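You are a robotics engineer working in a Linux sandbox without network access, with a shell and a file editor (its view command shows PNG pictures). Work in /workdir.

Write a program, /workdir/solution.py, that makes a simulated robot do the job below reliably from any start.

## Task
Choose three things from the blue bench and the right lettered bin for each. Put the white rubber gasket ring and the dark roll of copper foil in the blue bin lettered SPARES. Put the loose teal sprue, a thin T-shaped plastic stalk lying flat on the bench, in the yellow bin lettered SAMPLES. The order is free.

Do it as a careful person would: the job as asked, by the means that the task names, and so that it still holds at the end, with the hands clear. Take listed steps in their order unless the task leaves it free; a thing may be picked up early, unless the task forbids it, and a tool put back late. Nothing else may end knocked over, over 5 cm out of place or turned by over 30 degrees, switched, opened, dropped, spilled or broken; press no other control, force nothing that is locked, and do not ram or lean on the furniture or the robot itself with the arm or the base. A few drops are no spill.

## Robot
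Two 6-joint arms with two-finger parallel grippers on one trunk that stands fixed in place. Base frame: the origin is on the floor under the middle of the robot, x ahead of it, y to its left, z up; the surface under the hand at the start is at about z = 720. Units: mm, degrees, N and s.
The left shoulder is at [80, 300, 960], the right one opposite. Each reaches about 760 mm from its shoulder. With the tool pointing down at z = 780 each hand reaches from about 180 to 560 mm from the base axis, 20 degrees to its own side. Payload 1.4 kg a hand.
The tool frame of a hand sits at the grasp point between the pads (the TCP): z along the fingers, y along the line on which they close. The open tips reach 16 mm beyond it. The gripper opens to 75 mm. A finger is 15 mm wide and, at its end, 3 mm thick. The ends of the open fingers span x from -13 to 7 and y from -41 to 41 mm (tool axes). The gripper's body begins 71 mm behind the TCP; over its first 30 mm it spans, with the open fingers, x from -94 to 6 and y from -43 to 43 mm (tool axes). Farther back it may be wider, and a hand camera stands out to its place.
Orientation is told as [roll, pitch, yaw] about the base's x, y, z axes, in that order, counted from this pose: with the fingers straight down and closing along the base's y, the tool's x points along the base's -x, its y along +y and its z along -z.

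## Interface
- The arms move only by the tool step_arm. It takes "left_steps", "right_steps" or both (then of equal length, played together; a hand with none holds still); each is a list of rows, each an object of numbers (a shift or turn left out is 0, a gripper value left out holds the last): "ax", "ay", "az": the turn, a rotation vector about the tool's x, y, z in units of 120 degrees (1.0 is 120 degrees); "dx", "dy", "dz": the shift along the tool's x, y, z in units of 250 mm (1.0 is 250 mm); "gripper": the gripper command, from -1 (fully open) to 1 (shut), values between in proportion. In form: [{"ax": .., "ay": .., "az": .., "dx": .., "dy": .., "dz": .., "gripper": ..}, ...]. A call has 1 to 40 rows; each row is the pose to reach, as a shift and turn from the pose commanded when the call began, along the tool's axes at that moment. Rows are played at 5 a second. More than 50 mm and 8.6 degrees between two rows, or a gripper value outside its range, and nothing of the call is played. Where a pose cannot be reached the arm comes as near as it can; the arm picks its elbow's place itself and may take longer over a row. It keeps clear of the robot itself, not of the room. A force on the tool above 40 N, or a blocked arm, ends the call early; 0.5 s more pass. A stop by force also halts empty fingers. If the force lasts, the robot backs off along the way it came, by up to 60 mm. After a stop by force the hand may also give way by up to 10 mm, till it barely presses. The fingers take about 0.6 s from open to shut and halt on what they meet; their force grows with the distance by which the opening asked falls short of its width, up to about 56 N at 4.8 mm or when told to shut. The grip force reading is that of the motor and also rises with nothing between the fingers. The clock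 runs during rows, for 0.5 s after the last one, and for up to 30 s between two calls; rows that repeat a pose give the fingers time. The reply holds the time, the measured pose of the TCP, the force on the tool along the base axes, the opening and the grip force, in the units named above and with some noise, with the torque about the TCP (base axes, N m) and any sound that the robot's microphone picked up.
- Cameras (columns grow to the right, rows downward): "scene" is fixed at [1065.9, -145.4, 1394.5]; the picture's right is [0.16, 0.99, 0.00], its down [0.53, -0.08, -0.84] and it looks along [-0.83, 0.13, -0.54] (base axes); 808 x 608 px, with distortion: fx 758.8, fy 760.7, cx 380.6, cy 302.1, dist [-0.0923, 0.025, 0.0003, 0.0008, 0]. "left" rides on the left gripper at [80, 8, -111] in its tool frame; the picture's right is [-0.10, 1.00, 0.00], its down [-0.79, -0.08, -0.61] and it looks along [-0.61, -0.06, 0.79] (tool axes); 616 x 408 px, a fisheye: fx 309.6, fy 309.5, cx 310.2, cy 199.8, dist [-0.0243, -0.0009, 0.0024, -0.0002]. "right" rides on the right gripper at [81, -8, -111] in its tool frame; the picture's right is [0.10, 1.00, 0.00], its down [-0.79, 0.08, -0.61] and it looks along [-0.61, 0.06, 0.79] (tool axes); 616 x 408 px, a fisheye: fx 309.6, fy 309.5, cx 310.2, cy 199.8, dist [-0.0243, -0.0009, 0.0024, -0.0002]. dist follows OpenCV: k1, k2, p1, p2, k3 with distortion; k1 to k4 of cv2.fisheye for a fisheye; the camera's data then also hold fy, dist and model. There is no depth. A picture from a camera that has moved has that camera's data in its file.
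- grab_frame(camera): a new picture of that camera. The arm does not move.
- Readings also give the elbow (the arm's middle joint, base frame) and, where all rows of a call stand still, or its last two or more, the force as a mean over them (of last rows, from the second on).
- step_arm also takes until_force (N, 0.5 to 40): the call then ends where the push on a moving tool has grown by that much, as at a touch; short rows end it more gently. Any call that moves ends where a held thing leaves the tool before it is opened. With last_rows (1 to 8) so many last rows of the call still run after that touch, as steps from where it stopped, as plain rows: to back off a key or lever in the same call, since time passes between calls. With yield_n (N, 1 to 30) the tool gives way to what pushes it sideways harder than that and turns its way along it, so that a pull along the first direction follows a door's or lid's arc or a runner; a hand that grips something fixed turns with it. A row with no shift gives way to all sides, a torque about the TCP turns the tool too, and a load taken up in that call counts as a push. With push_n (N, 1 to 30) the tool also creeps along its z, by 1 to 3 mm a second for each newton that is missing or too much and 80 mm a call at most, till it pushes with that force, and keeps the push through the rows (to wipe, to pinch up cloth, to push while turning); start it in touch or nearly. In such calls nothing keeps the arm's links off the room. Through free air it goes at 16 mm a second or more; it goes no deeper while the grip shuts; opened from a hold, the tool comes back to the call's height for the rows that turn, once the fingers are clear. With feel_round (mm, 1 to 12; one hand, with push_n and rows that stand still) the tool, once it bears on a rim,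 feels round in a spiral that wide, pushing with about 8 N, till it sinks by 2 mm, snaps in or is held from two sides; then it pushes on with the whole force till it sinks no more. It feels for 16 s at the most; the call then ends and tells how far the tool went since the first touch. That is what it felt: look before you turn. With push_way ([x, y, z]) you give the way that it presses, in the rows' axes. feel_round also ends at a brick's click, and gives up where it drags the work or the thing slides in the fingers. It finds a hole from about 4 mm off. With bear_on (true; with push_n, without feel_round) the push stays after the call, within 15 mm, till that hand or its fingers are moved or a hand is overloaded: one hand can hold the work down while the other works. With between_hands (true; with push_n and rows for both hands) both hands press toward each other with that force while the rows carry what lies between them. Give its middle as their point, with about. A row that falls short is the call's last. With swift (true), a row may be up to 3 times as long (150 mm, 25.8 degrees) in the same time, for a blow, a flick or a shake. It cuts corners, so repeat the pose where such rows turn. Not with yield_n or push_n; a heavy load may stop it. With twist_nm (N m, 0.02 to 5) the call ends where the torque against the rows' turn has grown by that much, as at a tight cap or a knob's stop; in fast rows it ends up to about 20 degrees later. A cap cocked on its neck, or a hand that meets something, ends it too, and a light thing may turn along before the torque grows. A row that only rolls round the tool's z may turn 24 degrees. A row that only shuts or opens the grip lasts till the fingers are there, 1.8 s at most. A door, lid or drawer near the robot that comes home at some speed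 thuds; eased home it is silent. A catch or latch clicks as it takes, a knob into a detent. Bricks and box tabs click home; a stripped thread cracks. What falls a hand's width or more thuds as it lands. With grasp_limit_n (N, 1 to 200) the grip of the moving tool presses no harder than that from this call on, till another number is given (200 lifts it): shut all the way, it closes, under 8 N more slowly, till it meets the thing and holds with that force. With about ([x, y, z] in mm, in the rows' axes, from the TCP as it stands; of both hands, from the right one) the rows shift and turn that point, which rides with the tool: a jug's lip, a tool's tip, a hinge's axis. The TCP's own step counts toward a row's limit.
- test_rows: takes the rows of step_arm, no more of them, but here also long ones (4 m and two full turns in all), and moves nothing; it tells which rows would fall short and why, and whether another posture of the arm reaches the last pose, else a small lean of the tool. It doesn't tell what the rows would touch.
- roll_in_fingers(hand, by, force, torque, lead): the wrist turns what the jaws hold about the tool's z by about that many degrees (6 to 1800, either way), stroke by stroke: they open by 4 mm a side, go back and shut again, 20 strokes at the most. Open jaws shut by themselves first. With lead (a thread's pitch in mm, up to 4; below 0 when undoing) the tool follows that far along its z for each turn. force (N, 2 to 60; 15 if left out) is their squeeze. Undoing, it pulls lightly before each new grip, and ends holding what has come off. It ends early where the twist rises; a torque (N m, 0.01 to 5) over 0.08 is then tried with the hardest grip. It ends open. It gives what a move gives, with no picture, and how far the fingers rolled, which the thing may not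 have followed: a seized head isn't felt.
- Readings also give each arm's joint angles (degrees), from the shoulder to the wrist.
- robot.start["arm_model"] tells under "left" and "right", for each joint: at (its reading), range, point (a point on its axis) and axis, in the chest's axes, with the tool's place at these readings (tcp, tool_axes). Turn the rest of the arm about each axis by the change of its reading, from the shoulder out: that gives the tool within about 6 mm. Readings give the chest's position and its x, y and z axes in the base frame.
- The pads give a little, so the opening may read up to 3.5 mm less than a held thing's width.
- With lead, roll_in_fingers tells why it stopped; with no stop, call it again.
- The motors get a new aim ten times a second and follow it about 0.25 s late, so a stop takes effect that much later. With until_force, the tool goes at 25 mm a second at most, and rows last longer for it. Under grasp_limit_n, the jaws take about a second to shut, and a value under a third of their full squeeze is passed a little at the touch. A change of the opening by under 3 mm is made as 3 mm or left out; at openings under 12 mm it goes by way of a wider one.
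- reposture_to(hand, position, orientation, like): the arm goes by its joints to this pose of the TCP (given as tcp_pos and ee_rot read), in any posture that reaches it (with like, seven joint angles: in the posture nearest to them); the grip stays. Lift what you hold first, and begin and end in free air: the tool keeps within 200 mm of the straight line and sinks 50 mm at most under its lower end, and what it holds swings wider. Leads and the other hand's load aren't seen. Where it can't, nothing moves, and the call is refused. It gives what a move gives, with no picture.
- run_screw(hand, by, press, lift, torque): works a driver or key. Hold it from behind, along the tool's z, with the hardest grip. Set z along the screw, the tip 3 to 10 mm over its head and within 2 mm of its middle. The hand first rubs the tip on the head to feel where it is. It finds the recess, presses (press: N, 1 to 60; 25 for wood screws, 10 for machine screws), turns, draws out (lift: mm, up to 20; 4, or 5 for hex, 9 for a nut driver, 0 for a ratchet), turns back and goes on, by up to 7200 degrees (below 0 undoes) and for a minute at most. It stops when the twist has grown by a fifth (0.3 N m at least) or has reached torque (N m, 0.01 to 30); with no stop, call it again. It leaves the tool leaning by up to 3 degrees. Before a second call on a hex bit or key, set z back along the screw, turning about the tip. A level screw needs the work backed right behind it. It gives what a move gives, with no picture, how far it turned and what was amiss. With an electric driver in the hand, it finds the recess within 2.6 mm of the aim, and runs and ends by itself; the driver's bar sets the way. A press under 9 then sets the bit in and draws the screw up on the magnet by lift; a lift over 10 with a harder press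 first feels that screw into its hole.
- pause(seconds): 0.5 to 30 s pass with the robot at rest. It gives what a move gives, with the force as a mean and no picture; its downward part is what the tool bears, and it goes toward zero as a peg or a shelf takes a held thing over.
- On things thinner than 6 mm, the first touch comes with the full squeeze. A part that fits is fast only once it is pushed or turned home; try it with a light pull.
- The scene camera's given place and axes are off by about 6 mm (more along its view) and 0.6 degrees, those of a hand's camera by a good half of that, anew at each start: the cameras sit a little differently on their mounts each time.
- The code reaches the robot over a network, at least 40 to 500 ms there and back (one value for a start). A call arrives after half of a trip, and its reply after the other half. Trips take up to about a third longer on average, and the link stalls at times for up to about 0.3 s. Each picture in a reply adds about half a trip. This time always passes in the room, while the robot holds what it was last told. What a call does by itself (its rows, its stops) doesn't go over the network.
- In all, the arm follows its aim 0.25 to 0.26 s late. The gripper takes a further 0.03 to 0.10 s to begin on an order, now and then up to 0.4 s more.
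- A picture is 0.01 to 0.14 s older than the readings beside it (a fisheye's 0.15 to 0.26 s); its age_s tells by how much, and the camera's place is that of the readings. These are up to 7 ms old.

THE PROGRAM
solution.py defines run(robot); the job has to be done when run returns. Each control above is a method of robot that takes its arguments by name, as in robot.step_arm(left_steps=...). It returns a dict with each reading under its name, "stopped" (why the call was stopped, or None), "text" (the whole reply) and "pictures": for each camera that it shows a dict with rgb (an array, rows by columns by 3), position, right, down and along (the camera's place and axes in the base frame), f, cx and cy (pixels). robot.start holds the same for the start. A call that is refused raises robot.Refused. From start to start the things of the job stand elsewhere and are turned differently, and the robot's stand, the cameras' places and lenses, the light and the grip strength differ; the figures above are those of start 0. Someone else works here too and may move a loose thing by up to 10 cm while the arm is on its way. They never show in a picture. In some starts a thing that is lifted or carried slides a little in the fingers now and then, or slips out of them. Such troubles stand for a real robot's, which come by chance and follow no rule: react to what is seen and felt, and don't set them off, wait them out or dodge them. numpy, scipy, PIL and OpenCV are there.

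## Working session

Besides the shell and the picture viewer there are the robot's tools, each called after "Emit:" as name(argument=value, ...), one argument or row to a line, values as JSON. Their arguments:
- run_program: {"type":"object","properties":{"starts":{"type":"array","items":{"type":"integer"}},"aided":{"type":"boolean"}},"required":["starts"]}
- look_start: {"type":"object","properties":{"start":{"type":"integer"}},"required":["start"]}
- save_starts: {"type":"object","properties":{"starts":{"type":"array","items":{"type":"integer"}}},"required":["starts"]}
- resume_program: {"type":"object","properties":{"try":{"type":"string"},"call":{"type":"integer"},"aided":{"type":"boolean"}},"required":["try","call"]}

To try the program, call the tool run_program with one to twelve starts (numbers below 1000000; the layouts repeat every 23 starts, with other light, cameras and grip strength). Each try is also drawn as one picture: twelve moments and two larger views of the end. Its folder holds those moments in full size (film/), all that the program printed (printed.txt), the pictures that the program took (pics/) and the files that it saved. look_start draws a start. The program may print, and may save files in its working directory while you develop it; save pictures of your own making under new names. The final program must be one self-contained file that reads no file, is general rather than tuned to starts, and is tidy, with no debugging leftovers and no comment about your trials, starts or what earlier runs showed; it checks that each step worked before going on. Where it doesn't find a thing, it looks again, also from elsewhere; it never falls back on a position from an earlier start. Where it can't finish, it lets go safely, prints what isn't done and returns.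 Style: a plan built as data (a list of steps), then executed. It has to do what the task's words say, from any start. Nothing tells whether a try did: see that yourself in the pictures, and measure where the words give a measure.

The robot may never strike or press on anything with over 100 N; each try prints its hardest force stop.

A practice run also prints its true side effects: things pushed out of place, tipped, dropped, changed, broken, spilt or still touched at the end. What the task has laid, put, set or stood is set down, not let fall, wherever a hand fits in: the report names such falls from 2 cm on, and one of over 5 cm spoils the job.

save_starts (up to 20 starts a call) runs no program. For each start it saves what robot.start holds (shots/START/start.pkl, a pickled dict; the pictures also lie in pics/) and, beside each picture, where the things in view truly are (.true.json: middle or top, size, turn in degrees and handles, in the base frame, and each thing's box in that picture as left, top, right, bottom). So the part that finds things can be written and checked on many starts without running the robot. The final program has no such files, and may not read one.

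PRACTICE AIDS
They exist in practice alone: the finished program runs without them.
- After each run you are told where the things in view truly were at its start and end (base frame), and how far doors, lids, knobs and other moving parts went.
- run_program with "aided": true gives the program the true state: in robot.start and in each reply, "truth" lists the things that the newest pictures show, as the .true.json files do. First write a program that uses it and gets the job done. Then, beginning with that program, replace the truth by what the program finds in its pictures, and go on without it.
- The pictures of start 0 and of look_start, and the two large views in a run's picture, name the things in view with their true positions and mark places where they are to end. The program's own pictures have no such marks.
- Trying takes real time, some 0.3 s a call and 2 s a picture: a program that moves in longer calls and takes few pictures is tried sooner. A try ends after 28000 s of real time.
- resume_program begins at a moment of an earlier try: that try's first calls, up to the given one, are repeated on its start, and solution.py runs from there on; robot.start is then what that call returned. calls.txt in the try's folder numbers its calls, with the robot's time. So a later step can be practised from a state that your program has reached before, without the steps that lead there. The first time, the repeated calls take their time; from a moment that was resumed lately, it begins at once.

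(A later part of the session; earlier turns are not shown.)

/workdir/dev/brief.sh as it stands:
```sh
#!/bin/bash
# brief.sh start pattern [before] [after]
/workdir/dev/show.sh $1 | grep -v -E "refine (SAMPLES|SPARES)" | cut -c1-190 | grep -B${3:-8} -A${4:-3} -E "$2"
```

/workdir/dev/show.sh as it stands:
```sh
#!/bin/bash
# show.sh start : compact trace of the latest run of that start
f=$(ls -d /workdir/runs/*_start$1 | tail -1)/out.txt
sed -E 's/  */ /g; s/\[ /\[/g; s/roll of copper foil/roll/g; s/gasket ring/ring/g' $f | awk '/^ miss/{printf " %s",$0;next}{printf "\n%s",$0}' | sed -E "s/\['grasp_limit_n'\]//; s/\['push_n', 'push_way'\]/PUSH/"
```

```bash
cd /workdir && for s in 1000 1001 1002 1003 1005 1006; do dev/brief.sh $s "stopped in" 1 2 | cut -c1-175; echo; done; dev/brief.sh 1003 "PLAN roll" 0 42 | cut -c1-175
```

```text
 refine ring ['l'] 0.98/0.69 [403.6 319.4 720. 0. ] shift [0. -0.4 0. 0. ]
 31 81.7 l n 7 at[395.5 346.6 739.7] lag[-2.2 -0.5 -4.2 0.1 0.7 0.2] F[-0.6, 0.2, -0.4] w4.7 g7.8 3.5  stopped in row 2 (left hand): the held thing left the tool; the commande
 32 86.6 l n19 at[398.3 348.1 926.3] lag[1.2 -0. 3.5 0.1 0.1 0.2] F[1.0, -0.2, -1.0] w4.7 g8.1   miss [2. 0.3 9.2 0.2 -1. 0. ]
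 33 90.1 l n12 at[426.3 114.3 931.6] lag[1.6 -1.9 -5.5 -0.4 1.3 0.3] F[-7.6, 3.4, -2.4] w4.7 g8.0 

 refine ring ['l'] 0.96/0.75 [454.5 414.5 720. 0. ] shift [-0.1 0.1 0. 0. ]
 31 75.5 l n 7 at[440.6 439.1 735.4] lag[-2.8 -2. -6.7 -0.2 0.9 0.1] F[0.7, 1.2, 0.5] w4.8 g6.8 3.5  stopped in row 4 (left hand): the held thing left the tool; the commanded 
 32 80.6 l n21 at[441.1 439.7 946.2] lag[1.8 -0. 1.3 -0.1 0.1 0.1] F[-4.3, -1.0, -3.9] w4.8 g6.8   miss [0.8 0. 9.1 0.9 -1.6 0. ]
 33 83.9 l n12 at[455.8 270. 925.7] lag[0.9 -1.7 -6.4 0. 1.2 -0.5] F[-6.2, 1.2, -1.6] w4.8 g6.3 

 refine ring ['l'] 0.95/0.75 [413.4 314.1 720. 0. ] shift [-0.4 -0.8 0. 0. ]
 31 77.0 l n 7 at[391.6 335.1 737.6] lag[-2.3 -0.3 -4. -0.3 0.6 0.3] F[0.2, 0.0, -0.2] w4.7 g6.6 3.5  stopped in row 2 (left hand): the held thing left the tool; the commanded
 32 81.7 l n19 at[393.9 335. 927.9] lag[2.8 0.9 2.3 -0.2 -0.1 0.3] F[-1.7, -0.8, -2.4] w4.6 g7.5   miss [0.4 -0.6 10.7 0.1 -0.8 -0.1]
 33 87.5 l n24 at[533.6 236.3 949.2] lag[2.4 0.7 -6.5 0.1 1. -0.2] F[-7.3, 3.4, -1.9] w4.6 g7.1 

 refine ring ['l'] 0.98/0.56 [415.7 310.1 720. 0. ] shift [-0.2 -0.6 0. 0. ]
 31 79.0 l n 7 at[406.1 338.6 738.2] lag[-3.1 -1.3 -4.6 -0.2 0.7 0.1] F[0.5, 0.2, -0.1] w4.3 g9.7 3.5  stopped in row 3 (left hand): the held thing left the tool; the commande
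 32 83.9 l n19 at[408.5 338.1 926.3] lag[0.5 -0.7 2.2 -0.3 -0.4 0.3] F[-1.7, 0.2, -1.8] w4.3 g8.9   miss [1.9 -0. 10.3 0.3 -0.5 -0.2]
 33 86.4 l n 6 at[527.1 184.3 933.4] lag[-1.2 2.2 -9.1 0.1 1.2 0. ] F[7.7, -1.7, 3.7] w4.3 g9.1 

 refine ring ['l'] 1.00/0.66 [398.2 321.5 720. 0. ] shift [-0.4 1.2 0. 0. ]
 31 78.8 l n 7 at[373.6 333.6 737. ] lag[-2.7 -0.2 -4. -0.2 0.3 -0.1] F[0.7, -0.6, 0.0] w4.5 g8.2 3.5  stopped in row 1 (left hand): the held thing left the tool; the commande
 32 83.6 l n19 at[377.9 333.8 928.2] lag[-1.3 1.7 1.8 0.1 -0.3 -0. ] F[0.6, -0.4, -2.5] w4.5 g7.6   miss [4.2 -1.3 11. -0.2 -0.9 -0. ]
 33 89.4 l n24 at[522.8 249.1 928.4] lag[-2. -0.9 -6.7 0.2 1.2 -0.5] F[-1.6, 1.1, 0.4] w4.5 g7.8 

 refine ring ['l'] 1.00/0.50 [408.6 365.7 720. 0. ] shift [0.1 -0.1 0. 0. ]
 32 73.4 l n 7 at[400.7 394.2 734.6] lag[0.2 -0.5 -3.5 0.2 0.1 0.4] F[0.3, 0.2, 1.1] w4.8 g7.5 3.5  stopped in row 2 (left hand): the held thing left the tool; the commanded p
 33 78.1 l n19 at[406.5 395.6 928.1] lag[0.6 -0.7 2.9 0.3 -0.4 0.2] F[2.8, 0.9, 0.0] w4.8 g7.1   miss [5.2 1.7 11. 0.8 -3. 0.2]
 34 81.3 l n12 at[481.6 174.8 926.5] lag[2.4 -3.3 -5.8 -0.1 0.6 0.6] F[-5.3, 2.0, -1.6] w4.8 g7.3 

 PLAN roll left cost 42 lean 36 tilt 0 from [531.2 -70.8 788.2] to [606.4 174.4 792.2] seat [608.1 176.1 724. 45.1]
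 49 118.0 l n12 at[527.1 -69.6 986.4] lag[4. -1.2 15.2 -0.9 -0.5 -0.1] F[-7.9, 5.4, -4.0] w75.1 g0.2 75.0 
 50 view left ok surprise at tcp [0.2 2.4 -2.6 0.5 0.2 0.3] chi 3
 refine roll ['l'] 0.00/0.00 [532.9 -72.5 720. 0. ] shift [0. 0. 0. 0.]
 refine roll ['l', 's'] 0.88/0.73 [535.1 -71.9 720. 0. ] shift [2.2 0.6 0. 0. ]
 53 121.6 l n 3 at[530.1 -70.9 979. ] lag[3.8 0.5 0.3 0. 1. -0. ] F[-4.6, 3.2, -2.1] w75.1 g0.1   miss [-1.1 -0.2 10.7 -1.9 -2.7 -0. ]
 54 124.1 l n 7 at[531.6 -71.4 927.6] lag[3.3 1.5 0.9 -0.2 0.9 -0.1] F[-6.3, 4.2, -1.7] w75.1 g0.0   miss [0.4 -0.7 -0.6 -0.9 -1.5 0. ]
 55 126.4 l n 6 at[531.7 -70.6 890.8] lag[2.8 1.4 -1.6 0. 1. -0.1] F[-3.4, 3.0, 0.3] w75.1 g0.1   miss [0.5 0.1 2.5 -0.2 -0.1 -0. ]
 56 128.7 l n 6 at[532.5 -71.9 849.7] lag[1.5 2.5 -3.1 0.3 1.1 -0. ] F[-0.7, 1.7, 1.7] w75.1 g0.0   miss [1.3 -1.1 1.5 -0.2 -0.1 -0. ]
 57 view left ok surprise at tcp [-0.1 0.4 -0.4 0.3 -0.2 -0.3] chi 4
 refine roll ['l'] 0.85/1.00 [531.7 -70. 720. 0. ] shift [-1.2 2.5 0. 0. ]
 58 131.7 l n 6 at[531.6 -68.4 809.1] lag[-0. 2.7 -3.9 0.3 1.1 -0. ] F[-0.3, -1.2, 1.9] w75.1 g0.0   miss [1.5 -0.2 0.8 0. 0. -0. ]
 59 view left ok surprise at tcp [0.2 0.6 -0.1 0.2 -0.1 -0.1] chi 1
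 refine roll ['l'] 0.60/0.85 [530.5 -69.4 720. 0. ] shift [-1.2 0.6 0. 0. ]
 60 134.2 l n 3 at[529.6 -66.6 787.3] lag[-0.8 1.6 -3. 0.2 1.2 0.1] F[-0.4, 0.4, 1.6] w75.1 g0.1   miss [0.8 1.1 -1. 0.1 -0.1 -0.1]
 61 137.4 l n 7 at[528.3 -66.2 783.6] lag[0.6 1.2 0.6 -0.2 0.7 0.1] F[-5.2, 3.1, 1.8] w59.1 g42.9 0  
 62 142.7 l n21 at[526.1 -65. 971.3] lag[8. -5. 34.3 -2.9 -3. -0. ] F[5.9, -3.3, -1.5] w59.1 g43.1   miss [-2.7 2.7 -16.9 1.1 1.6 0.1]
 63 147.4 l n18 at[596.6 171.1 982.5] lag[9.6 3.4 23.2 -0.5 -3.2 1.1] F[-2.4, 0.7, -4.2] w59.1 g43.2 
 64 view left UNMATCHED surprise at tcp [0. 0. 0. 0. 0. 0.] chi 0
 search SPARES bin 1 0.48/0.67 [574. 167. 720. 162.7]
 66 152.5 l n 5 at[603. 175.8 959.3] lag[11.5 2.5 11.5 -0.3 -1.9 1. ] F[-2.1, 0.8, -2.0] w59.1 g43.5   miss [-3.3 1.4 8. -0.4 -1.9 0.2]
 67 155.0 l n 7 at[608. 176. 914.7] lag[9.7 0.9 8.6 -0.4 -1.3 0.6] F[-2.8, 0.5, -1.2] w59.1 g43.0   miss [1.6 1.6 3.4 -0.4 -2.6 0.4]
 68 157.3 l n 6 at[608.1 174.5 869.5] lag[7.9 0.8 10.7 -0.3 -1.4 0.4] F[-5.8, 1.1, -3.0] w59.1 g43.1   miss [1.7 0.1 -1.8 -0.6 -1.8 0.2]
 69 159.6 l n 6 at[606.3 174.4 833.2] lag[8. 0.8 8.8 -0.3 -1.4 0.5] F[-3.3, 1.4, -1.9] w59.1 g42.8   miss [-0.1 0. 1.9 0.1 -0. -0. ]
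 70 162.3 l n 8 at[607.4 174.3 810.2] lag[8. 0.8 8.8 -0.3 -1.4 0.5] F[5.1, -1.7, -1.0] w59.1 g43.8 PUSH 
 71 164.9 l n 8 at[606.3 174. 788.3] lag[8. 0.8 8.8 -0.3 -1.4 0.5] F[1.3, -1.5, 1.2] w59.1 g42.5 PUSH 
 72 167.5 l n 8 at[606.3 173.9 788.1] lag[8. 0.8 8.8 -0.3 -1.4 0.5] F[4.0, -1.8, 4.1] w59.1 g43.2 PUSH 
 73 169.7 l n 3 at[606.1 173.6 788.3] lag[8.2 1.1 8.5 -0.3 -1.5 0.5] F[0.6, 1.0, -1.1] w75.1 g0.1 75.0  
 74 172.4 l n 8 at[615.2 172.4 854.2] lag[4.5 1.8 23.2 -0.2 -0.9 0.4] F[1.0, -0.7, -1.1] w75.1 g0.3   miss [8.9 -2. 2.9 -1. -4. 0.1]
 75 view left UNMATCHED surprise at tcp [0. 0. 0. 0. 0. 0.] chi 0
 refine roll ['l'] 0.72/1.00 [612.7 178.7 724. 45.1] shift [4.6 2.6 0. 0. ]
 76 176.8 l n12 at[608.9 174.9 973. ] lag[1.7 1.4 22.1 -0.2 -0.5 0.2] F[5.1, -2.5, 2.3] w75.1 g0.0   miss [2.6 0.5 1.7 -0.7 -3.3 0.2]
 PLAN sprue right cost 8 lean 10 tilt 0 from [407.6 -119.6 736.5] to [450.9 -328.5 740.5] seat [441.6 -331.6 724. 18.6]
 77 181.6 l n12 at[299.5 387.5 1019.8] lag[-0.1 -0.3 13.6 -0.6 0.2 -0. ] F[3.5, 0.6, 1.9] w75.1 g0.0 
 78 185.1 r n12 at[405.1 -117.2 918.3] lag[2.6 -2.3 -1.4 -0.7 -0.4 -0.7] F[-3.4, -1.6, -1.2] w25.9 g0.2 26 
 79 view right ok surprise at tcp [-0.7 -1.2 0.3 -0.1 0.2 0. ] chi 1
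 refine roll ['r', 's'] 0.60/2.00 [610.5 180.5 724. 45.1] shift [-2.2 1.8 0. 0. ]
 refine sprue ['r'] 1.00/0.85 [398. -119.2 720. -0.3] shift [0.1 0.2 0. 0.2]
 81 188.6 r n 4 at[408.4 -118.5 896. ] lag[0.7 -3.7 -4.9 -0.9 -0. -0.6] F[-0.2, -0.5, 2.1] w25.9 g0.0   miss [0.7 0.8 -0.4 0.1 -0.1 -0. ]
 82 190.9 r n 6 at[408.8 -118.8 857.7] lag[-0.4 -4.2 -6.1 -1. 0.2 -0.5] F[-0.5, 0.5, 1.8] w25.9 g0.1   miss [1.1 0.5 1.2 0.1 -0.2 -0.1]
 83 193.2 r n 6 at[407.7 -119.2 816. ] lag[-0.3 -4.3 -5.7 -0.7 0.3 -0.5] F[0.9, -0.2, 1.5] w25.9 g0.1   miss [-0. 0.1 -0.4 -0.3 -0.1 -0.1]
 84 195.4 r n 6 at[408.6 -118.5 776.9] lag[-1.2 -5.1 -6.2 -0.5 0.5 -0.4] F[0.2, 0.5, 2.0] w25.9 g0.0   miss [0.9 0.7 0.5 -0.2 -0.2 -0. ]
 85 view right ok surprise at tcp [-0.9 -1.7 0.9 -0.1 0.1 -0. ] chi 3
```

```bash
cd /workdir && ls && wc -l src/*
```

```text
caps
dev
o1
o2
pics
runs
shots
solution.py
src
start0
view
   45 src/p0_head.py
  145 src/p1_geom.py
  326 src/p2_view.py
  321 src/p3_things.py
  134 src/p4_plan.py
  141 src/p5_arms.py
  363 src/p6_job.py
 1475 total
```

```bash
cd /workdir && cat src/p0_head.py src/p1_geom.py src/p2_view.py 2>/dev/null || ls src
```

```text
"""Put the gasket ring and the foil roll in the SPARES bin and the sprue in the SAMPLES bin.

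The arms are not quite where they read. So every hand picture is matched to the paint
pattern of the bench, which tells where that hand truly is and calibrates its arm. The
things are found by fitting their outlines to the matched pictures, and grips and places
are chosen for reach and for room around the hand. Units: mm, and radians unless stated.
"""
import contextlib
import functools
import itertools
from collections import Counter, namedtuple

import cv2
import numpy as np
from scipy.spatial.transform import Rotation

cv2.ipp.setUseIPP(False)  # the plain routines are far quicker on small patches

RING, ROLL, SPRUE = "gasket ring", "roll of copper foil", "sprue"
SPARES, SAMPLES = "SPARES bin", "SAMPLES bin"

Step = namedtuple("Step", "action thing bin", defaults=(None, None))
PLAN = [
    Step("survey"),
    Step("stow", RING, SPARES),
    Step("stow", ROLL, SPARES),
    Step("stow", SPRUE, SAMPLES),
    Step("confirm", RING, SPARES),
    Step("confirm", ROLL, SPARES),
    Step("confirm", SPRUE, SAMPLES),
    Step("withdraw"),
]

BENCH = 720.0
BIN_FLOOR = BENCH + 4
RIM = BENCH + 125
HANDS = ("left", "right")
FULL_GAP = 75.0
UNLIMITED = 200  # as a limit of the grip force


class Trouble(Exception):
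    """A step did not work out."""


# ---------------------------------------------------------------- geometry

X, Y, Z = np.eye(3)


def frame(position=(0, 0, 0), turn=(0, 0, 0)):
    """4 x 4 poses from positions and rotation vectors, one or many."""
    position, turn = np.broadcast_arrays(np.asarray(position, float), np.asarray(turn, float))
    pose = np.zeros(position.shape[:-1] + (4, 4))
    matrices = Rotation.from_rotvec(turn.reshape(-1, 3).copy()).as_matrix()
    pose[..., :3, :3] = matrices.reshape(position.shape + (3,))
    pose[..., :3, 3], pose[..., 3, 3] = position, 1
    return pose


def turn_of(matrix):
    return Rotation.from_matrix(matrix[..., :3, :3]).as_rotvec()


def nudged(pose, shift=(0, 0, 0), turn=(0, 0, 0)):
    """The pose shifted along, and turned on the spot about, the base's axes."""
    result = frame(0 * np.asarray(shift), turn) @ pose
    result[..., :3, 3] = pose[..., :3, 3] + shift
    return result


def difference(pose, origin):
    """The shift and turn that nudge origin to pose, as six numbers."""
    return np.r_[pose[:3, 3] - origin[:3, 3], turn_of(pose[:3, :3] @ origin[:3, :3].T)]


def transform(pose, points):
    return points @ np.swapaxes(pose[..., :3, :3], -1, -2) + pose[..., None, :3, 3]


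def unit(vectors):
    return vectors / np.linalg.norm(vectors, axis=-1, keepdims=True)


def ramp(value, zero, one):
    return np.clip((value - zero) / (one - zero), 0, 1)


def corners(low, high):
    return np.array(list(itertools.product(*zip(low, high))), float)


def circle(radius, z, count=32):
    angles = np.linspace(0, 2 * np.pi, count, endpoint=False)
    return np.c_[radius * np.cos(angles), radius * np.sin(angles), np.full(count, z)]


def prism_distance(aside, above):
    """One signed distance from those in two directions at right angles."""
    return np.hypot(np.maximum(aside, 0), np.maximum(above, 0)) + np.minimum(np.maximum(aside, above), 0)


def box_distance(u, v, half_u, half_v):
    return prism_distance(np.abs(u) - half_u, np.abs(v) - half_v)


# ---------------------------------------------------------------- the robot's build

ARM_BASE = {"left": np.array([60.0, 300, 960]), "right": np.array([60.0, -300, 960])}
LINKS = [((0, 0, 0), Z), ((20, 0, 0), Y), ((0, 0, 264), Y), ((245, 0, 60), Y),
         ((0, 0, -74), X), ((0, 0, 0), Z)]
DOWN = frame(turn=np.pi * Y)
TOOL = frame((-44, 0, -166.3)) @ DOWN
CAMERA = np.array([80.0, 0, -111])  # in the tool frame, roughly
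UPPER_ARM, FOREARM, FOREARM_BEND = 264.0, np.hypot(245, 60), np.arctan2(60, 245)


def arm_frames(hand, joints):
    """The frames of the six joints, then that of the tool."""
    frames = [frame(ARM_BASE[hand])]
    for (offset, axis), angle in zip(LINKS, np.transpose(joints)):
        frames.append(frames[-1] @ frame(offset, np.multiply.outer(angle, axis)))
    return frames[1:] + [frames[-1] @ TOOL]


def arm_joints(hand, pose):
    """The joint angles for tool poses, and whether the arm gets there with some to spare."""
    x, y, z, position = (pose[..., :3, k] for k in range(4))
    wrist = position + 166.3 * -z - 44 * x - ARM_BASE[hand]
    radius, swing = np.hypot(wrist[..., 0], wrist[..., 1]), np.arctan2(wrist[..., 1], wrist[..., 0])
    out = np.stack([np.cos(swing), np.sin(swing), 0 * swing], -1)
    pitch = np.arctan2(-(z * out).sum(-1), -z[..., 2])
    ahead, above = radius - 20 + 74 * np.sin(pitch), wrist[..., 2] + 74 * np.cos(pitch)
    span = np.clip(np.hypot(ahead, above), 50, UPPER_ARM + FOREARM - 0.01)
    at_shoulder = np.arccos((UPPER_ARM**2 + span**2 - FOREARM**2) / (2 * UPPER_ARM * span))
    at_elbow = np.arccos((UPPER_ARM**2 + FOREARM**2 - span**2) / (2 * UPPER_ARM * FOREARM))
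    shoulder = np.pi / 2 - np.arctan2(above, ahead) - at_shoulder
    elbow = np.pi / 2 + FOREARM_BEND - at_elbow
    bend = pitch - shoulder - elbow
    forward = np.cos(pitch)[..., None] * out - np.sin(pitch)[..., None] * Z
    sway = np.arcsin((z * np.cross(Z, out)).sum(-1))
    roll = np.arctan2(-(y * forward).sum(-1), -(x * forward).sum(-1))
    fits = ((span < 506) & (radius > 190) & (np.abs(swing) < np.radians(135))
            & (np.abs(bend + np.pi / 2) < np.radians(82)) & (np.abs(roll) < np.radians(108)))
    return np.stack([swing, shoulder, elbow, bend, sway, roll], -1), fits


def hand_parts(gap):
    """The gripper as convex parts in the tool frame, each given by its eight corners."""
    parts = [corners((-94, -43, -101), (6, 43, -62))]
    for side in (-1, 1):
        pad = side * gap / 2
        levels = [corners((back, pad, z), (7, pad + side * thick, z))[::2]
                  for back, thick, z in ((-10, 3, 16), (-24, 8, -15), (-52, 24, -50))]
        parts += [np.r_[levels[0], levels[1]], np.r_[levels[1], levels[2]],
                  corners((-94, pad, -66), (7, pad + side * 24, -48))]
    return parts


def edges_of(part):
    return [(part[i], part[j]) for i, j in itertools.combinations(range(8), 2) if i ^ j in (1, 2, 4)]


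def points_along(edges):
    points = np.concatenate([np.linspace(a, b, 2 + int(np.linalg.norm(np.subtract(a, b)) / 13)) for a, b in edges])
    return points[np.unique(np.round(points / 3), axis=0, return_index=True)[1]]


@functools.lru_cache
def hand_points(gap):
    """Points along the edges of the gripper, its camera and the camera's stalk."""
    camera = np.array([(x, y, z) for y in (-20, 20) for x, z in ((73, -121), (87, -104), (90, -137), (105, -119))])
    edges = [edge for part in hand_parts(gap) + [camera] for edge in edges_of(part)]
    return points_along(edges + [((-15, y, -118), (76, y, -118)) for y in (-9, 9)])


WRIST_MOTOR = points_along(edges_of(corners((-88, -20, -190), (-30, 20, -137))))


def body_points(hand, poses, gap):
    """Points on the hand and the wrist in the base frame, for one or many tool poses."""
    unrolled = poses @ frame((-44, 0, 0), arm_joints(hand, poses)[0][..., 5:] * Z)
    return np.concatenate([transform(poses, hand_points(gap)), transform(unrolled, WRIST_MOTOR)], -2)


def read_pose(reading, hand):
    turn = Rotation.from_euler("xyz", reading[f"{hand}_ee_rot"], degrees=True).as_rotvec()
    return frame(reading[f"{hand}_tcp_pos"], turn) @ DOWN


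# ---------------------------------------------------------------- pictures

class Grid:
    """A level raster over the space that the arms can work in."""

    def __init__(self, step, low=(-150, -850), high=(800, 900)):
        self.step, self.low = step, np.array(low, float)
        self.x, self.y = np.meshgrid(*(np.arange(a, b, step, dtype=np.float32) for a, b in zip(low, high)))

    def at(self, z):
        return np.dstack([self.x, self.y, np.zeros_like(self.x) + np.float32(z)])

    def point(self, column, row):
        return self.low + self.step * np.array([column, row])


Sight = namedtuple("Sight", "camera tool read")  # a camera, and the poses of its tool and itself as read
PATTERN_GRID = Grid(1.5)
PATCH = 13  # half the width of a matched patch, in cells


def colour_maps(rgb):
    """How much each pixel looks like each material, and its brightness on a log scale."""
    red, green, blue = cv2.split(cv2.GaussianBlur(rgb.astype(np.float32), (0, 0), 0.7))
    pale = np.minimum(np.minimum(red, green), blue)
    depth = (blue - red) / (blue + 10)
    hue = (green - red) / np.maximum(blue - red, 5) - 0.2 * depth
    painted = (depth > 0.6) & (blue > 90) & (blue < 250) & (hue > 0.255) & (hue < 0.42)
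    bench_hue = float(np.median(hue[painted])) if painted.sum() > 500 else 0.315
    warmth = green / (red + 5)
    copper = ramp((red - blue) / (red + 15), 0.15, 0.35) * ramp(warmth, 0.92, 0.82) * ramp(red, 40, 75)
    glare = ramp(red, 160, 200) * ramp(red / (blue + 1), 0.68, 0.76)
    return {
        "paint": (blue - red) / (blue + red + 20),
        "blue": ramp(bench_hue - hue, 0.02, 0.06) * ramp(depth, 0.22, 0.36) * ramp(blue, 22, 42),
        "yellow": (ramp((green - blue) / (green + 15), 0.1, 0.3) * ramp(warmth, 0.6, 0.7)
                   * ramp(warmth, 1.2, 1.08) * ramp(green, 40, 65)),
        "copper": np.maximum(copper, 0.8 * glare),
        "brown": ramp((red - blue) / (red + blue + 12), 0.04, 0.18) * ramp(green / (red + 1), 0.92, 0.82),
        "teal": (ramp((green - red) / (green + 20), 0.02, 0.09) * ramp(blue / (green + 1), 1.4, 1.2)
                 * ramp(blue / (green + 1), 0.5, 0.65) * ramp(green, 55, 100)),
        "white": ramp(pale, 60, 110) * ramp(pale / (np.maximum(red, blue) + 1), 0.45, 0.62),
        "log pale": np.log(pale + 20),
        "log red and blue": np.log(np.dstack([red, blue]) + 20),
    }


class View:
    """A picture, the pose of its camera as read, and the best estimate of the true pose."""

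    def __init__(self, camera, picture, reading):
        self.camera, self.rgb = camera, picture["rgb"]
        self.focal = float(picture["f"]), float(picture["fy"])
        self.centre = float(picture["cx"]), float(picture["cy"])
        self.lens = [float(k) for k in picture["dist"]]
        self.fisheye = picture["model"] == "fisheye"
        axes = np.array([picture["right"], picture["down"], picture["along"]], float).T
        self.pose = self.read = frame(picture["position"], turn_of(axes))
        self.tool = read_pose(reading, camera) if camera in HANDS else None
        self.free = np.zeros(self.rgb.shape[:2], np.uint8)
        self.free[3:-3, 3:-3] = 1
        if self.fisheye:
            rows, columns = np.indices(self.free.shape)
            self.free[np.hypot(columns - self.centre[0], rows - self.centre[1]) > self.focal[0]] = 0
        for hand in HANDS:
            self.cover_arm(hand, reading)
        self.maps = colour_maps(self.rgb * self.white_balance(reading))
        self.flat = self.usable = self.spots = None
        self.matched = False

    @property
    def sight(self):
        return Sight(self.camera, self.tool, self.read)

    def white_balance(self, reading):
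        """The gains that make the grey grippers look grey."""
        body = np.any([self.outline(transform(read_pose(reading, hand), corners((-80, -30, -95), (-5, 30, -62))))
                       for hand in HANDS if self.camera in (hand, "scene")], 0)
        grey = np.median(self.rgb[body], axis=0) + 1 if body.sum() > 500 else np.ones(3)
        gains = grey[1] / grey * [0.99, 1, 0.97]
        return gains if np.abs(np.log(gains)).max() < 0.55 else 1

    def cover_arm(self, hand, reading):
        """Take an arm out of the free part of the picture."""
        tool = read_pose(reading, hand)
        for part in hand_parts(reading[f"{hand}_gripper_width"]):
            self.free[self.outline(transform(tool, part), 8)] = 0
        joints = [pose[:3, 3] for pose in arm_frames(hand, arm_joints(hand, tool)[0])[1:5]]
        if hand != self.camera:
            joints.append(transform(tool, np.array([[-44.0, 0, -110]]))[0])
        for a, b in zip(joints, joints[1:3] if hand == self.camera else joints[1:]):
            for middle in np.linspace(a, b, 6):
                if (middle - self.pose[:3, 3]) @ self.pose[:3, 2] > 60:
                    self.free[self.outline(middle + corners((-36,) * 3, (36,) * 3))] = 0

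    def project(self, points):
        points = np.asarray(points, np.float32)
        local = (points - self.pose[:3, 3].astype(np.float32)) @ self.pose[:3, :3].astype(np.float32)
        x, y, z, k = local[..., 0], local[..., 1], local[..., 2], self.lens
        if self.fisheye:
            radius = np.hypot(x, y) + 1e-6
            angle = np.arctan2(radius, z)
            square = np.minimum(angle * angle, 2)
            scale = angle * (1 + square * (k[0] + square * (k[1] + square * (k[2] + square * k[3])))) / radius
            x, y = x * scale, y * scale
        else:
            x, y = x / np.maximum(z, 1), y / np.maximum(z, 1)
            square = np.minimum(x * x + y * y, 1.5)
            scale = 1 + square * (k[0] + square * (k[1] + square * k[4]))
            x, y = (x * scale + 2 * k[2] * x * y + k[3] * (square + 2 * x * x),
                    y * scale + 2 * k[3] * x * y + k[2] * (square + 2 * y * y))
        return np.stack([x * self.focal[0] + self.centre[0], y * self.focal[1] + self.centre[1]], -1)

    @staticmethod
    def sample(image, pixels):
        values = cv2.remap(image, pixels.reshape(-1, *pixels.shape[-2:]), None, cv2.INTER_LINEAR)
        return values.reshape(pixels.shape[:-1] + image.shape[2:])

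    def outline(self, points, grow=0):
        """The pixels that the convex hull of the points covers."""
        share = np.linspace(0, 1, 7)[:, None, None, None]
        pixels = self.project((points[:, None] * share + points * (1 - share)).reshape(-1, 3))
        hull = cv2.convexHull(np.clip(pixels, -3000, 3000).astype(np.int32))
        mask = cv2.fillConvexPoly(np.zeros(self.free.shape, np.uint8), hull, 1)
        return cv2.polylines(mask, [hull], True, 1, 2 * grow + 1) > 0

    def pixel_size(self, points):
        """How much of a level surface one pixel covers at these points."""
        rays = points - self.pose[:3, 3]
        return (rays * rays).sum(-1) / np.maximum(-rays[..., 2], 1) / self.focal[0]

    def flatten(self, things):
        """Redraw the bare bench as seen from straight above, and choose patches worth matching."""
        bare = self.free.copy()
        for thing in things:
            bare[self.outline(transform(thing.seat, thing.hull), 3)] = 0
        points = PATTERN_GRID.at(BENCH)
        pixels = self.project(points)
        paint = self.sample(self.maps["paint"], pixels)
        shade = self.sample(self.maps["log red and blue"], pixels)[..., 1]
        self.flat = np.dstack([paint, 0.35 * (shade - cv2.blur(shade, (35, 35)))])
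        window = (2 * PATCH + 1,) * 2
        sharp = (self.sample(bare, pixels) > 0) & (self.pixel_size(points) < 4.5)
        self.usable = cv2.erode(sharp.astype(np.uint8), np.ones(window, np.uint8), borderValue=0) > 0
        detail = cv2.cornerMinEigenVal(cv2.GaussianBlur(paint, (0, 0), 1.5), 2 * PATCH - 5)
        detail *= self.usable & (cv2.blur(np.float32(paint > 0.3), window) > 0.08)
        cell = 14
        rows, columns = np.array(detail.shape) // cell
        cells = detail[:rows * cell, :columns * cell].reshape(rows, cell, columns, cell).swapaxes(1, 2)
        self.spots = [np.array([i, j]) * cell + divmod(cells[i, j].argmax(), cell)
                      for i, j in np.argwhere(cells.max((2, 3)) > 1e-5)]


# ---------------------------------------------------------------- where the cameras truly are

Link = namedtuple("Link", "first second first_rays second_rays spread")
Fix = namedtuple("Fix", "sight pose")  # a sight and the true pose of its camera


def match(first, second, distance):
    """The rays, in each camera's axes, along which two views show the same bench spots."""
    pairs, reach = [], int(distance / PATTERN_GRID.step)
    for row, column in first.spots:
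        top, left = max(row - reach, PATCH), max(column - reach, PATCH)
        area = second.flat[top - PATCH:row + reach + PATCH + 1, left - PATCH:column + reach + PATCH + 1]
        usable = second.usable[top:top + area.shape[0] - 2 * PATCH, left:left + area.shape[1] - 2 * PATCH]
        if usable.mean() < 0.15:
            continue
        patch = first.flat[row - PATCH:row + PATCH + 1, column - PATCH:column + PATCH + 1]
        scores = cv2.matchTemplate(area, patch, cv2.TM_CCOEFF_NORMED)
        i, j = np.unravel_index(np.argmax(scores * usable), scores.shape)
        peak = scores[max(i - 1, 0):i + 2, max(j - 1, 0):j + 2]
        if peak.shape != (3, 3) or not usable[i, j] or peak[1, 1] < max(0.72, peak.max()):
            continue
        twist = (peak[0, 2] + peak[2, 0] - peak[0, 0] - peak[2, 2]) / 4
        bend = [[2 * peak[1, 1] - peak[1, 0] - peak[1, 2], twist],
                [twist, 2 * peak[1, 1] - peak[0, 1] - peak[2, 1]]]
        if np.linalg.eigvalsh(bend)[0] > 0.004:
            dx, dy = np.linalg.solve(bend, [(peak[1, 2] - peak[1, 0]) / 2, (peak[2, 1] - peak[0, 1]) / 2])
            pairs.append(np.r_[PATTERN_GRID.point(column, row), BENCH,
                               PATTERN_GRID.point(left + j + dx, top + i + dy), BENCH])
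    here, there = np.hsplit(np.reshape(pairs, (-1, 6)), 2)
    return Link(first, second, transform(np.linalg.inv(first.pose), here),
                transform(np.linalg.inv(second.pose), there),
                0.4 + 0.3 * np.hypot(first.pixel_size(here), second.pixel_size(there)))


def on_bench(pose, rays):
    rays = rays @ pose[:3, :3].T
    return pose[:3, 3] + rays * (BENCH - pose[2, 3]) / np.minimum(rays[:, 2:], -1e-3)


def error_covariance(sights):
    """How the pose errors of cameras go together.

    A hand camera's error comes from its mount and from its arm's joints. A joint's error
    is mostly constant; smaller parts of it change with the posture.
    """
    steady, slow, quick = np.radians([[0.6, 0.6, 1.0, 2.2, 1.7, 2.2], [0.1, 0.15, 0.25, 0.3, 0.2, 0.15],
                                      [0.1, 0.1, 0.1, 0.3, 0.2, 0.2]]) ** 2
    levers = []
    for camera, tool, pose in sights:
        if camera not in HANDS:
            levers.append((None, None, np.diag([3, 3, 4, 0.006, 0.006, 0.006])))
            continue
        joints = arm_joints(camera, tool)[0]
        columns = []
        for joint, (_, axis) in zip(arm_frames(camera, joints), LINKS):
            axis = joint[:3, :3] @ axis
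            columns.append(np.r_[np.cross(axis, pose[:3, 3] - joint[:3, 3]), axis])
        mount = np.kron(np.eye(2), pose[:3, :3]) * [1.5, 1.5, 3, 0.004, 0.004, 0.004]
        levers.append((joints, np.transpose(columns), mount))
    covariance = np.diag(np.tile([0.4, 0.4, 0.4, 0.001, 0.001, 0.001], len(sights)) ** 2)
    for (i, first), (j, second) in itertools.product(enumerate(levers), repeat=2):
        if sights[i].camera == sights[j].camera:
            block = covariance[6 * i:6 * i + 6, 6 * j:6 * j + 6]
            block += first[2] @ second[2].T
            if sights[i].camera in HANDS:
                apart = np.linalg.norm(first[0] - second[0])
                share = steady + slow * np.exp(-(apart / 0.8) ** 2) + quick * np.exp(-apart / 0.3)
                block += first[1] * share @ second[1].T
    return covariance


def expected_errors(sights, fixes):
    """Mean and covariance of the pose errors of sights, given earlier fixes."""
    fixes = [fix for fix in fixes if fix.sight.camera in {sight.camera for sight in sights}]
    fixes = fixes[:6] + fixes[6:][-18:]
    covariance = error_covariance(sights + [fix.sight for fix in fixes])
    count = 6 * len(sights)
    gain = np.linalg.solve(covariance[count:, count:], covariance[count:, :count]).T
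    errors = np.ravel([difference(fix.pose, fix.sight.read) for fix in fixes])
    return gain @ errors, covariance[:count, :count] - gain @ covariance[count:, :count]


def adjust(views, links, mean, covariance):
    """Move the views until linked rays meet on the bench. Returns how many of the pairs agree."""
    whiten = np.linalg.inv(np.linalg.cholesky(covariance))
    steps = np.tile([1e-2, 1e-2, 1e-2, 1e-5, 1e-5, 1e-5], len(views))

    def poses(errors):
        return {view: nudged(view.read, error[:3], error[3:]) for view, error in zip(views, errors.reshape(-1, 6))}

    def misses(errors):
        moved = poses(errors)
        return np.concatenate([(on_bench(moved.get(link.first, link.first.pose), link.first_rays)
                                - on_bench(moved.get(link.second, link.second.pose), link.second_rays))[:, :2]
                               / link.spread[:, None] for link in links])

    errors = np.concatenate([difference(view.pose, view.read) for view in views])
    for tolerance in (6, 3, 2, 1.3, 1, 1):
        miss = misses(errors)
        weight = 0.5 / (1 + (miss * miss).sum(1, keepdims=True) / tolerance**2)
        slopes = [((misses(errors + step) - miss) * weight).ravel() / step.max() for step in np.diag(steps)]
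        errors = errors - np.linalg.lstsq(np.r_[np.transpose(slopes), whiten],
                                          np.r_[(miss * weight).ravel(), whiten @ (errors - mean)], rcond=None)[0]
    for view, pose in poses(errors).items():
        view.pose = pose
    return int((np.linalg.norm(misses(errors), axis=1) < 1.5).sum())


def aim_roughly(view, links):
    """Turn a view the way that most of its matches vote for."""
    rays = unit(np.concatenate([link.first_rays for link in links]))
    wanted = np.concatenate([on_bench(link.second.pose, link.second_rays) for link in links]) - view.pose[:3, 3]
    tolerance, wanted = 0.008 + 5 / np.linalg.norm(wanted, axis=1), unit(wanted)
    most, start = 5, view.pose[:3, :3]
    for pair in np.random.default_rng(0).integers(len(rays), size=(400, 2)) if len(rays) > most else ():
        left, _, right = np.linalg.svd(wanted[pair].T @ rays[pair] + 0.0005 * start)
        votes = (np.linalg.norm(rays @ (left @ right).T - wanted, axis=1) < tolerance).sum()
        if votes > most and np.trace(left @ right @ start.T) > 1 + 2 * np.cos(0.2):
            most, view.pose = votes, frame(view.pose[:3, 3], turn_of(left @ right))


def register(view, references, fixes, things):
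    """Find a hand view's true pose from the bench pattern; failing that, take the expected one."""
    mean, covariance = expected_errors([view.sight], fixes)
    expected = nudged(view.read, mean[:3], mean[3:])
    calibrated = any(fix.sight.camera == view.camera for fix in fixes)
    if not calibrated:
        covariance += np.diag([8, 8, 5, 0.01, 0.01, 0.01]) ** 2
    for rough_reach in (0, 30) if calibrated else (60,):
        view.pose = expected
        view.flatten(things)
        references = sorted(references, key=lambda other: -sum(other.usable[tuple(s)] for s in view.spots))[:5]
        if rough_reach:
            links = [match(view, other, rough_reach) for other in references]
            aim_roughly(view, links)
            adjust([view], links, mean, covariance)
            view.flatten(things)
        links = [match(view, other, 12) for other in references]
        agreeing = adjust([view], links, mean, covariance)
        surprise = difference(view.pose, view.read) - mean
        credible = not calibrated or surprise @ np.linalg.solve(covariance, surprise) < 150
        view.matched = credible and agreeing >= max(12, 0.35 * sum(len(link.spread) for link in links))
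        if view.matched:
            return
    view.pose = expected


def register_together(views):
    """Settle all views at once, so that no single camera's error decides where the bench is."""
    links = [match(first, second, 9) for first, second in itertools.combinations(views[::-1], 2)]
    if links:
        adjust(views, links, *expected_errors([view.sight for view in views], []))


def mount_shift(views):
    """Where a camera truly sits on its hand, against the readings, from views of the shut fingers."""
    height = np.r_[14.5, 14.5, np.linspace(12, -40, 14)]
    width = np.r_[0.4, 0.8, np.interp(-height[2:], [-12, 12, 40], [2.1, 6.1, 18.7])]
    outward = np.array([[0, 0, 1.0]] * 2 + [[0, 1.0, 0.3]] * 14)
    edge = np.c_[np.full(16, 7), width, height]
    edge, outward = np.r_[edge, edge * [1, -1, 1]], np.r_[outward, outward * [1, -1, 1]]
    axes = views[0].tool[:3, :3].T @ views[0].read[:3, :3]
    shifts = np.array(list(itertools.product(np.arange(-7, 7.1, 0.35), repeat=2))) @ axes[:, :2].T
    contrast = 0
    for view in views:
        shade = view.maps["log red and blue"]
        mount = np.linalg.inv(view.read) @ view.tool
        inner, outer = (view.sample(shade, view.project(transform(view.pose @ mount, edge + side - shifts[:, None])))
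                        for side in (-0.7 * outward, 0.7 * outward))
        contrast = contrast + np.tanh(np.linalg.norm(inner - outer, axis=-1) / 0.4).mean(1) / len(views)
    return shifts[np.argmax(contrast - 0.001 * (shifts * shifts).sum(1))]
```

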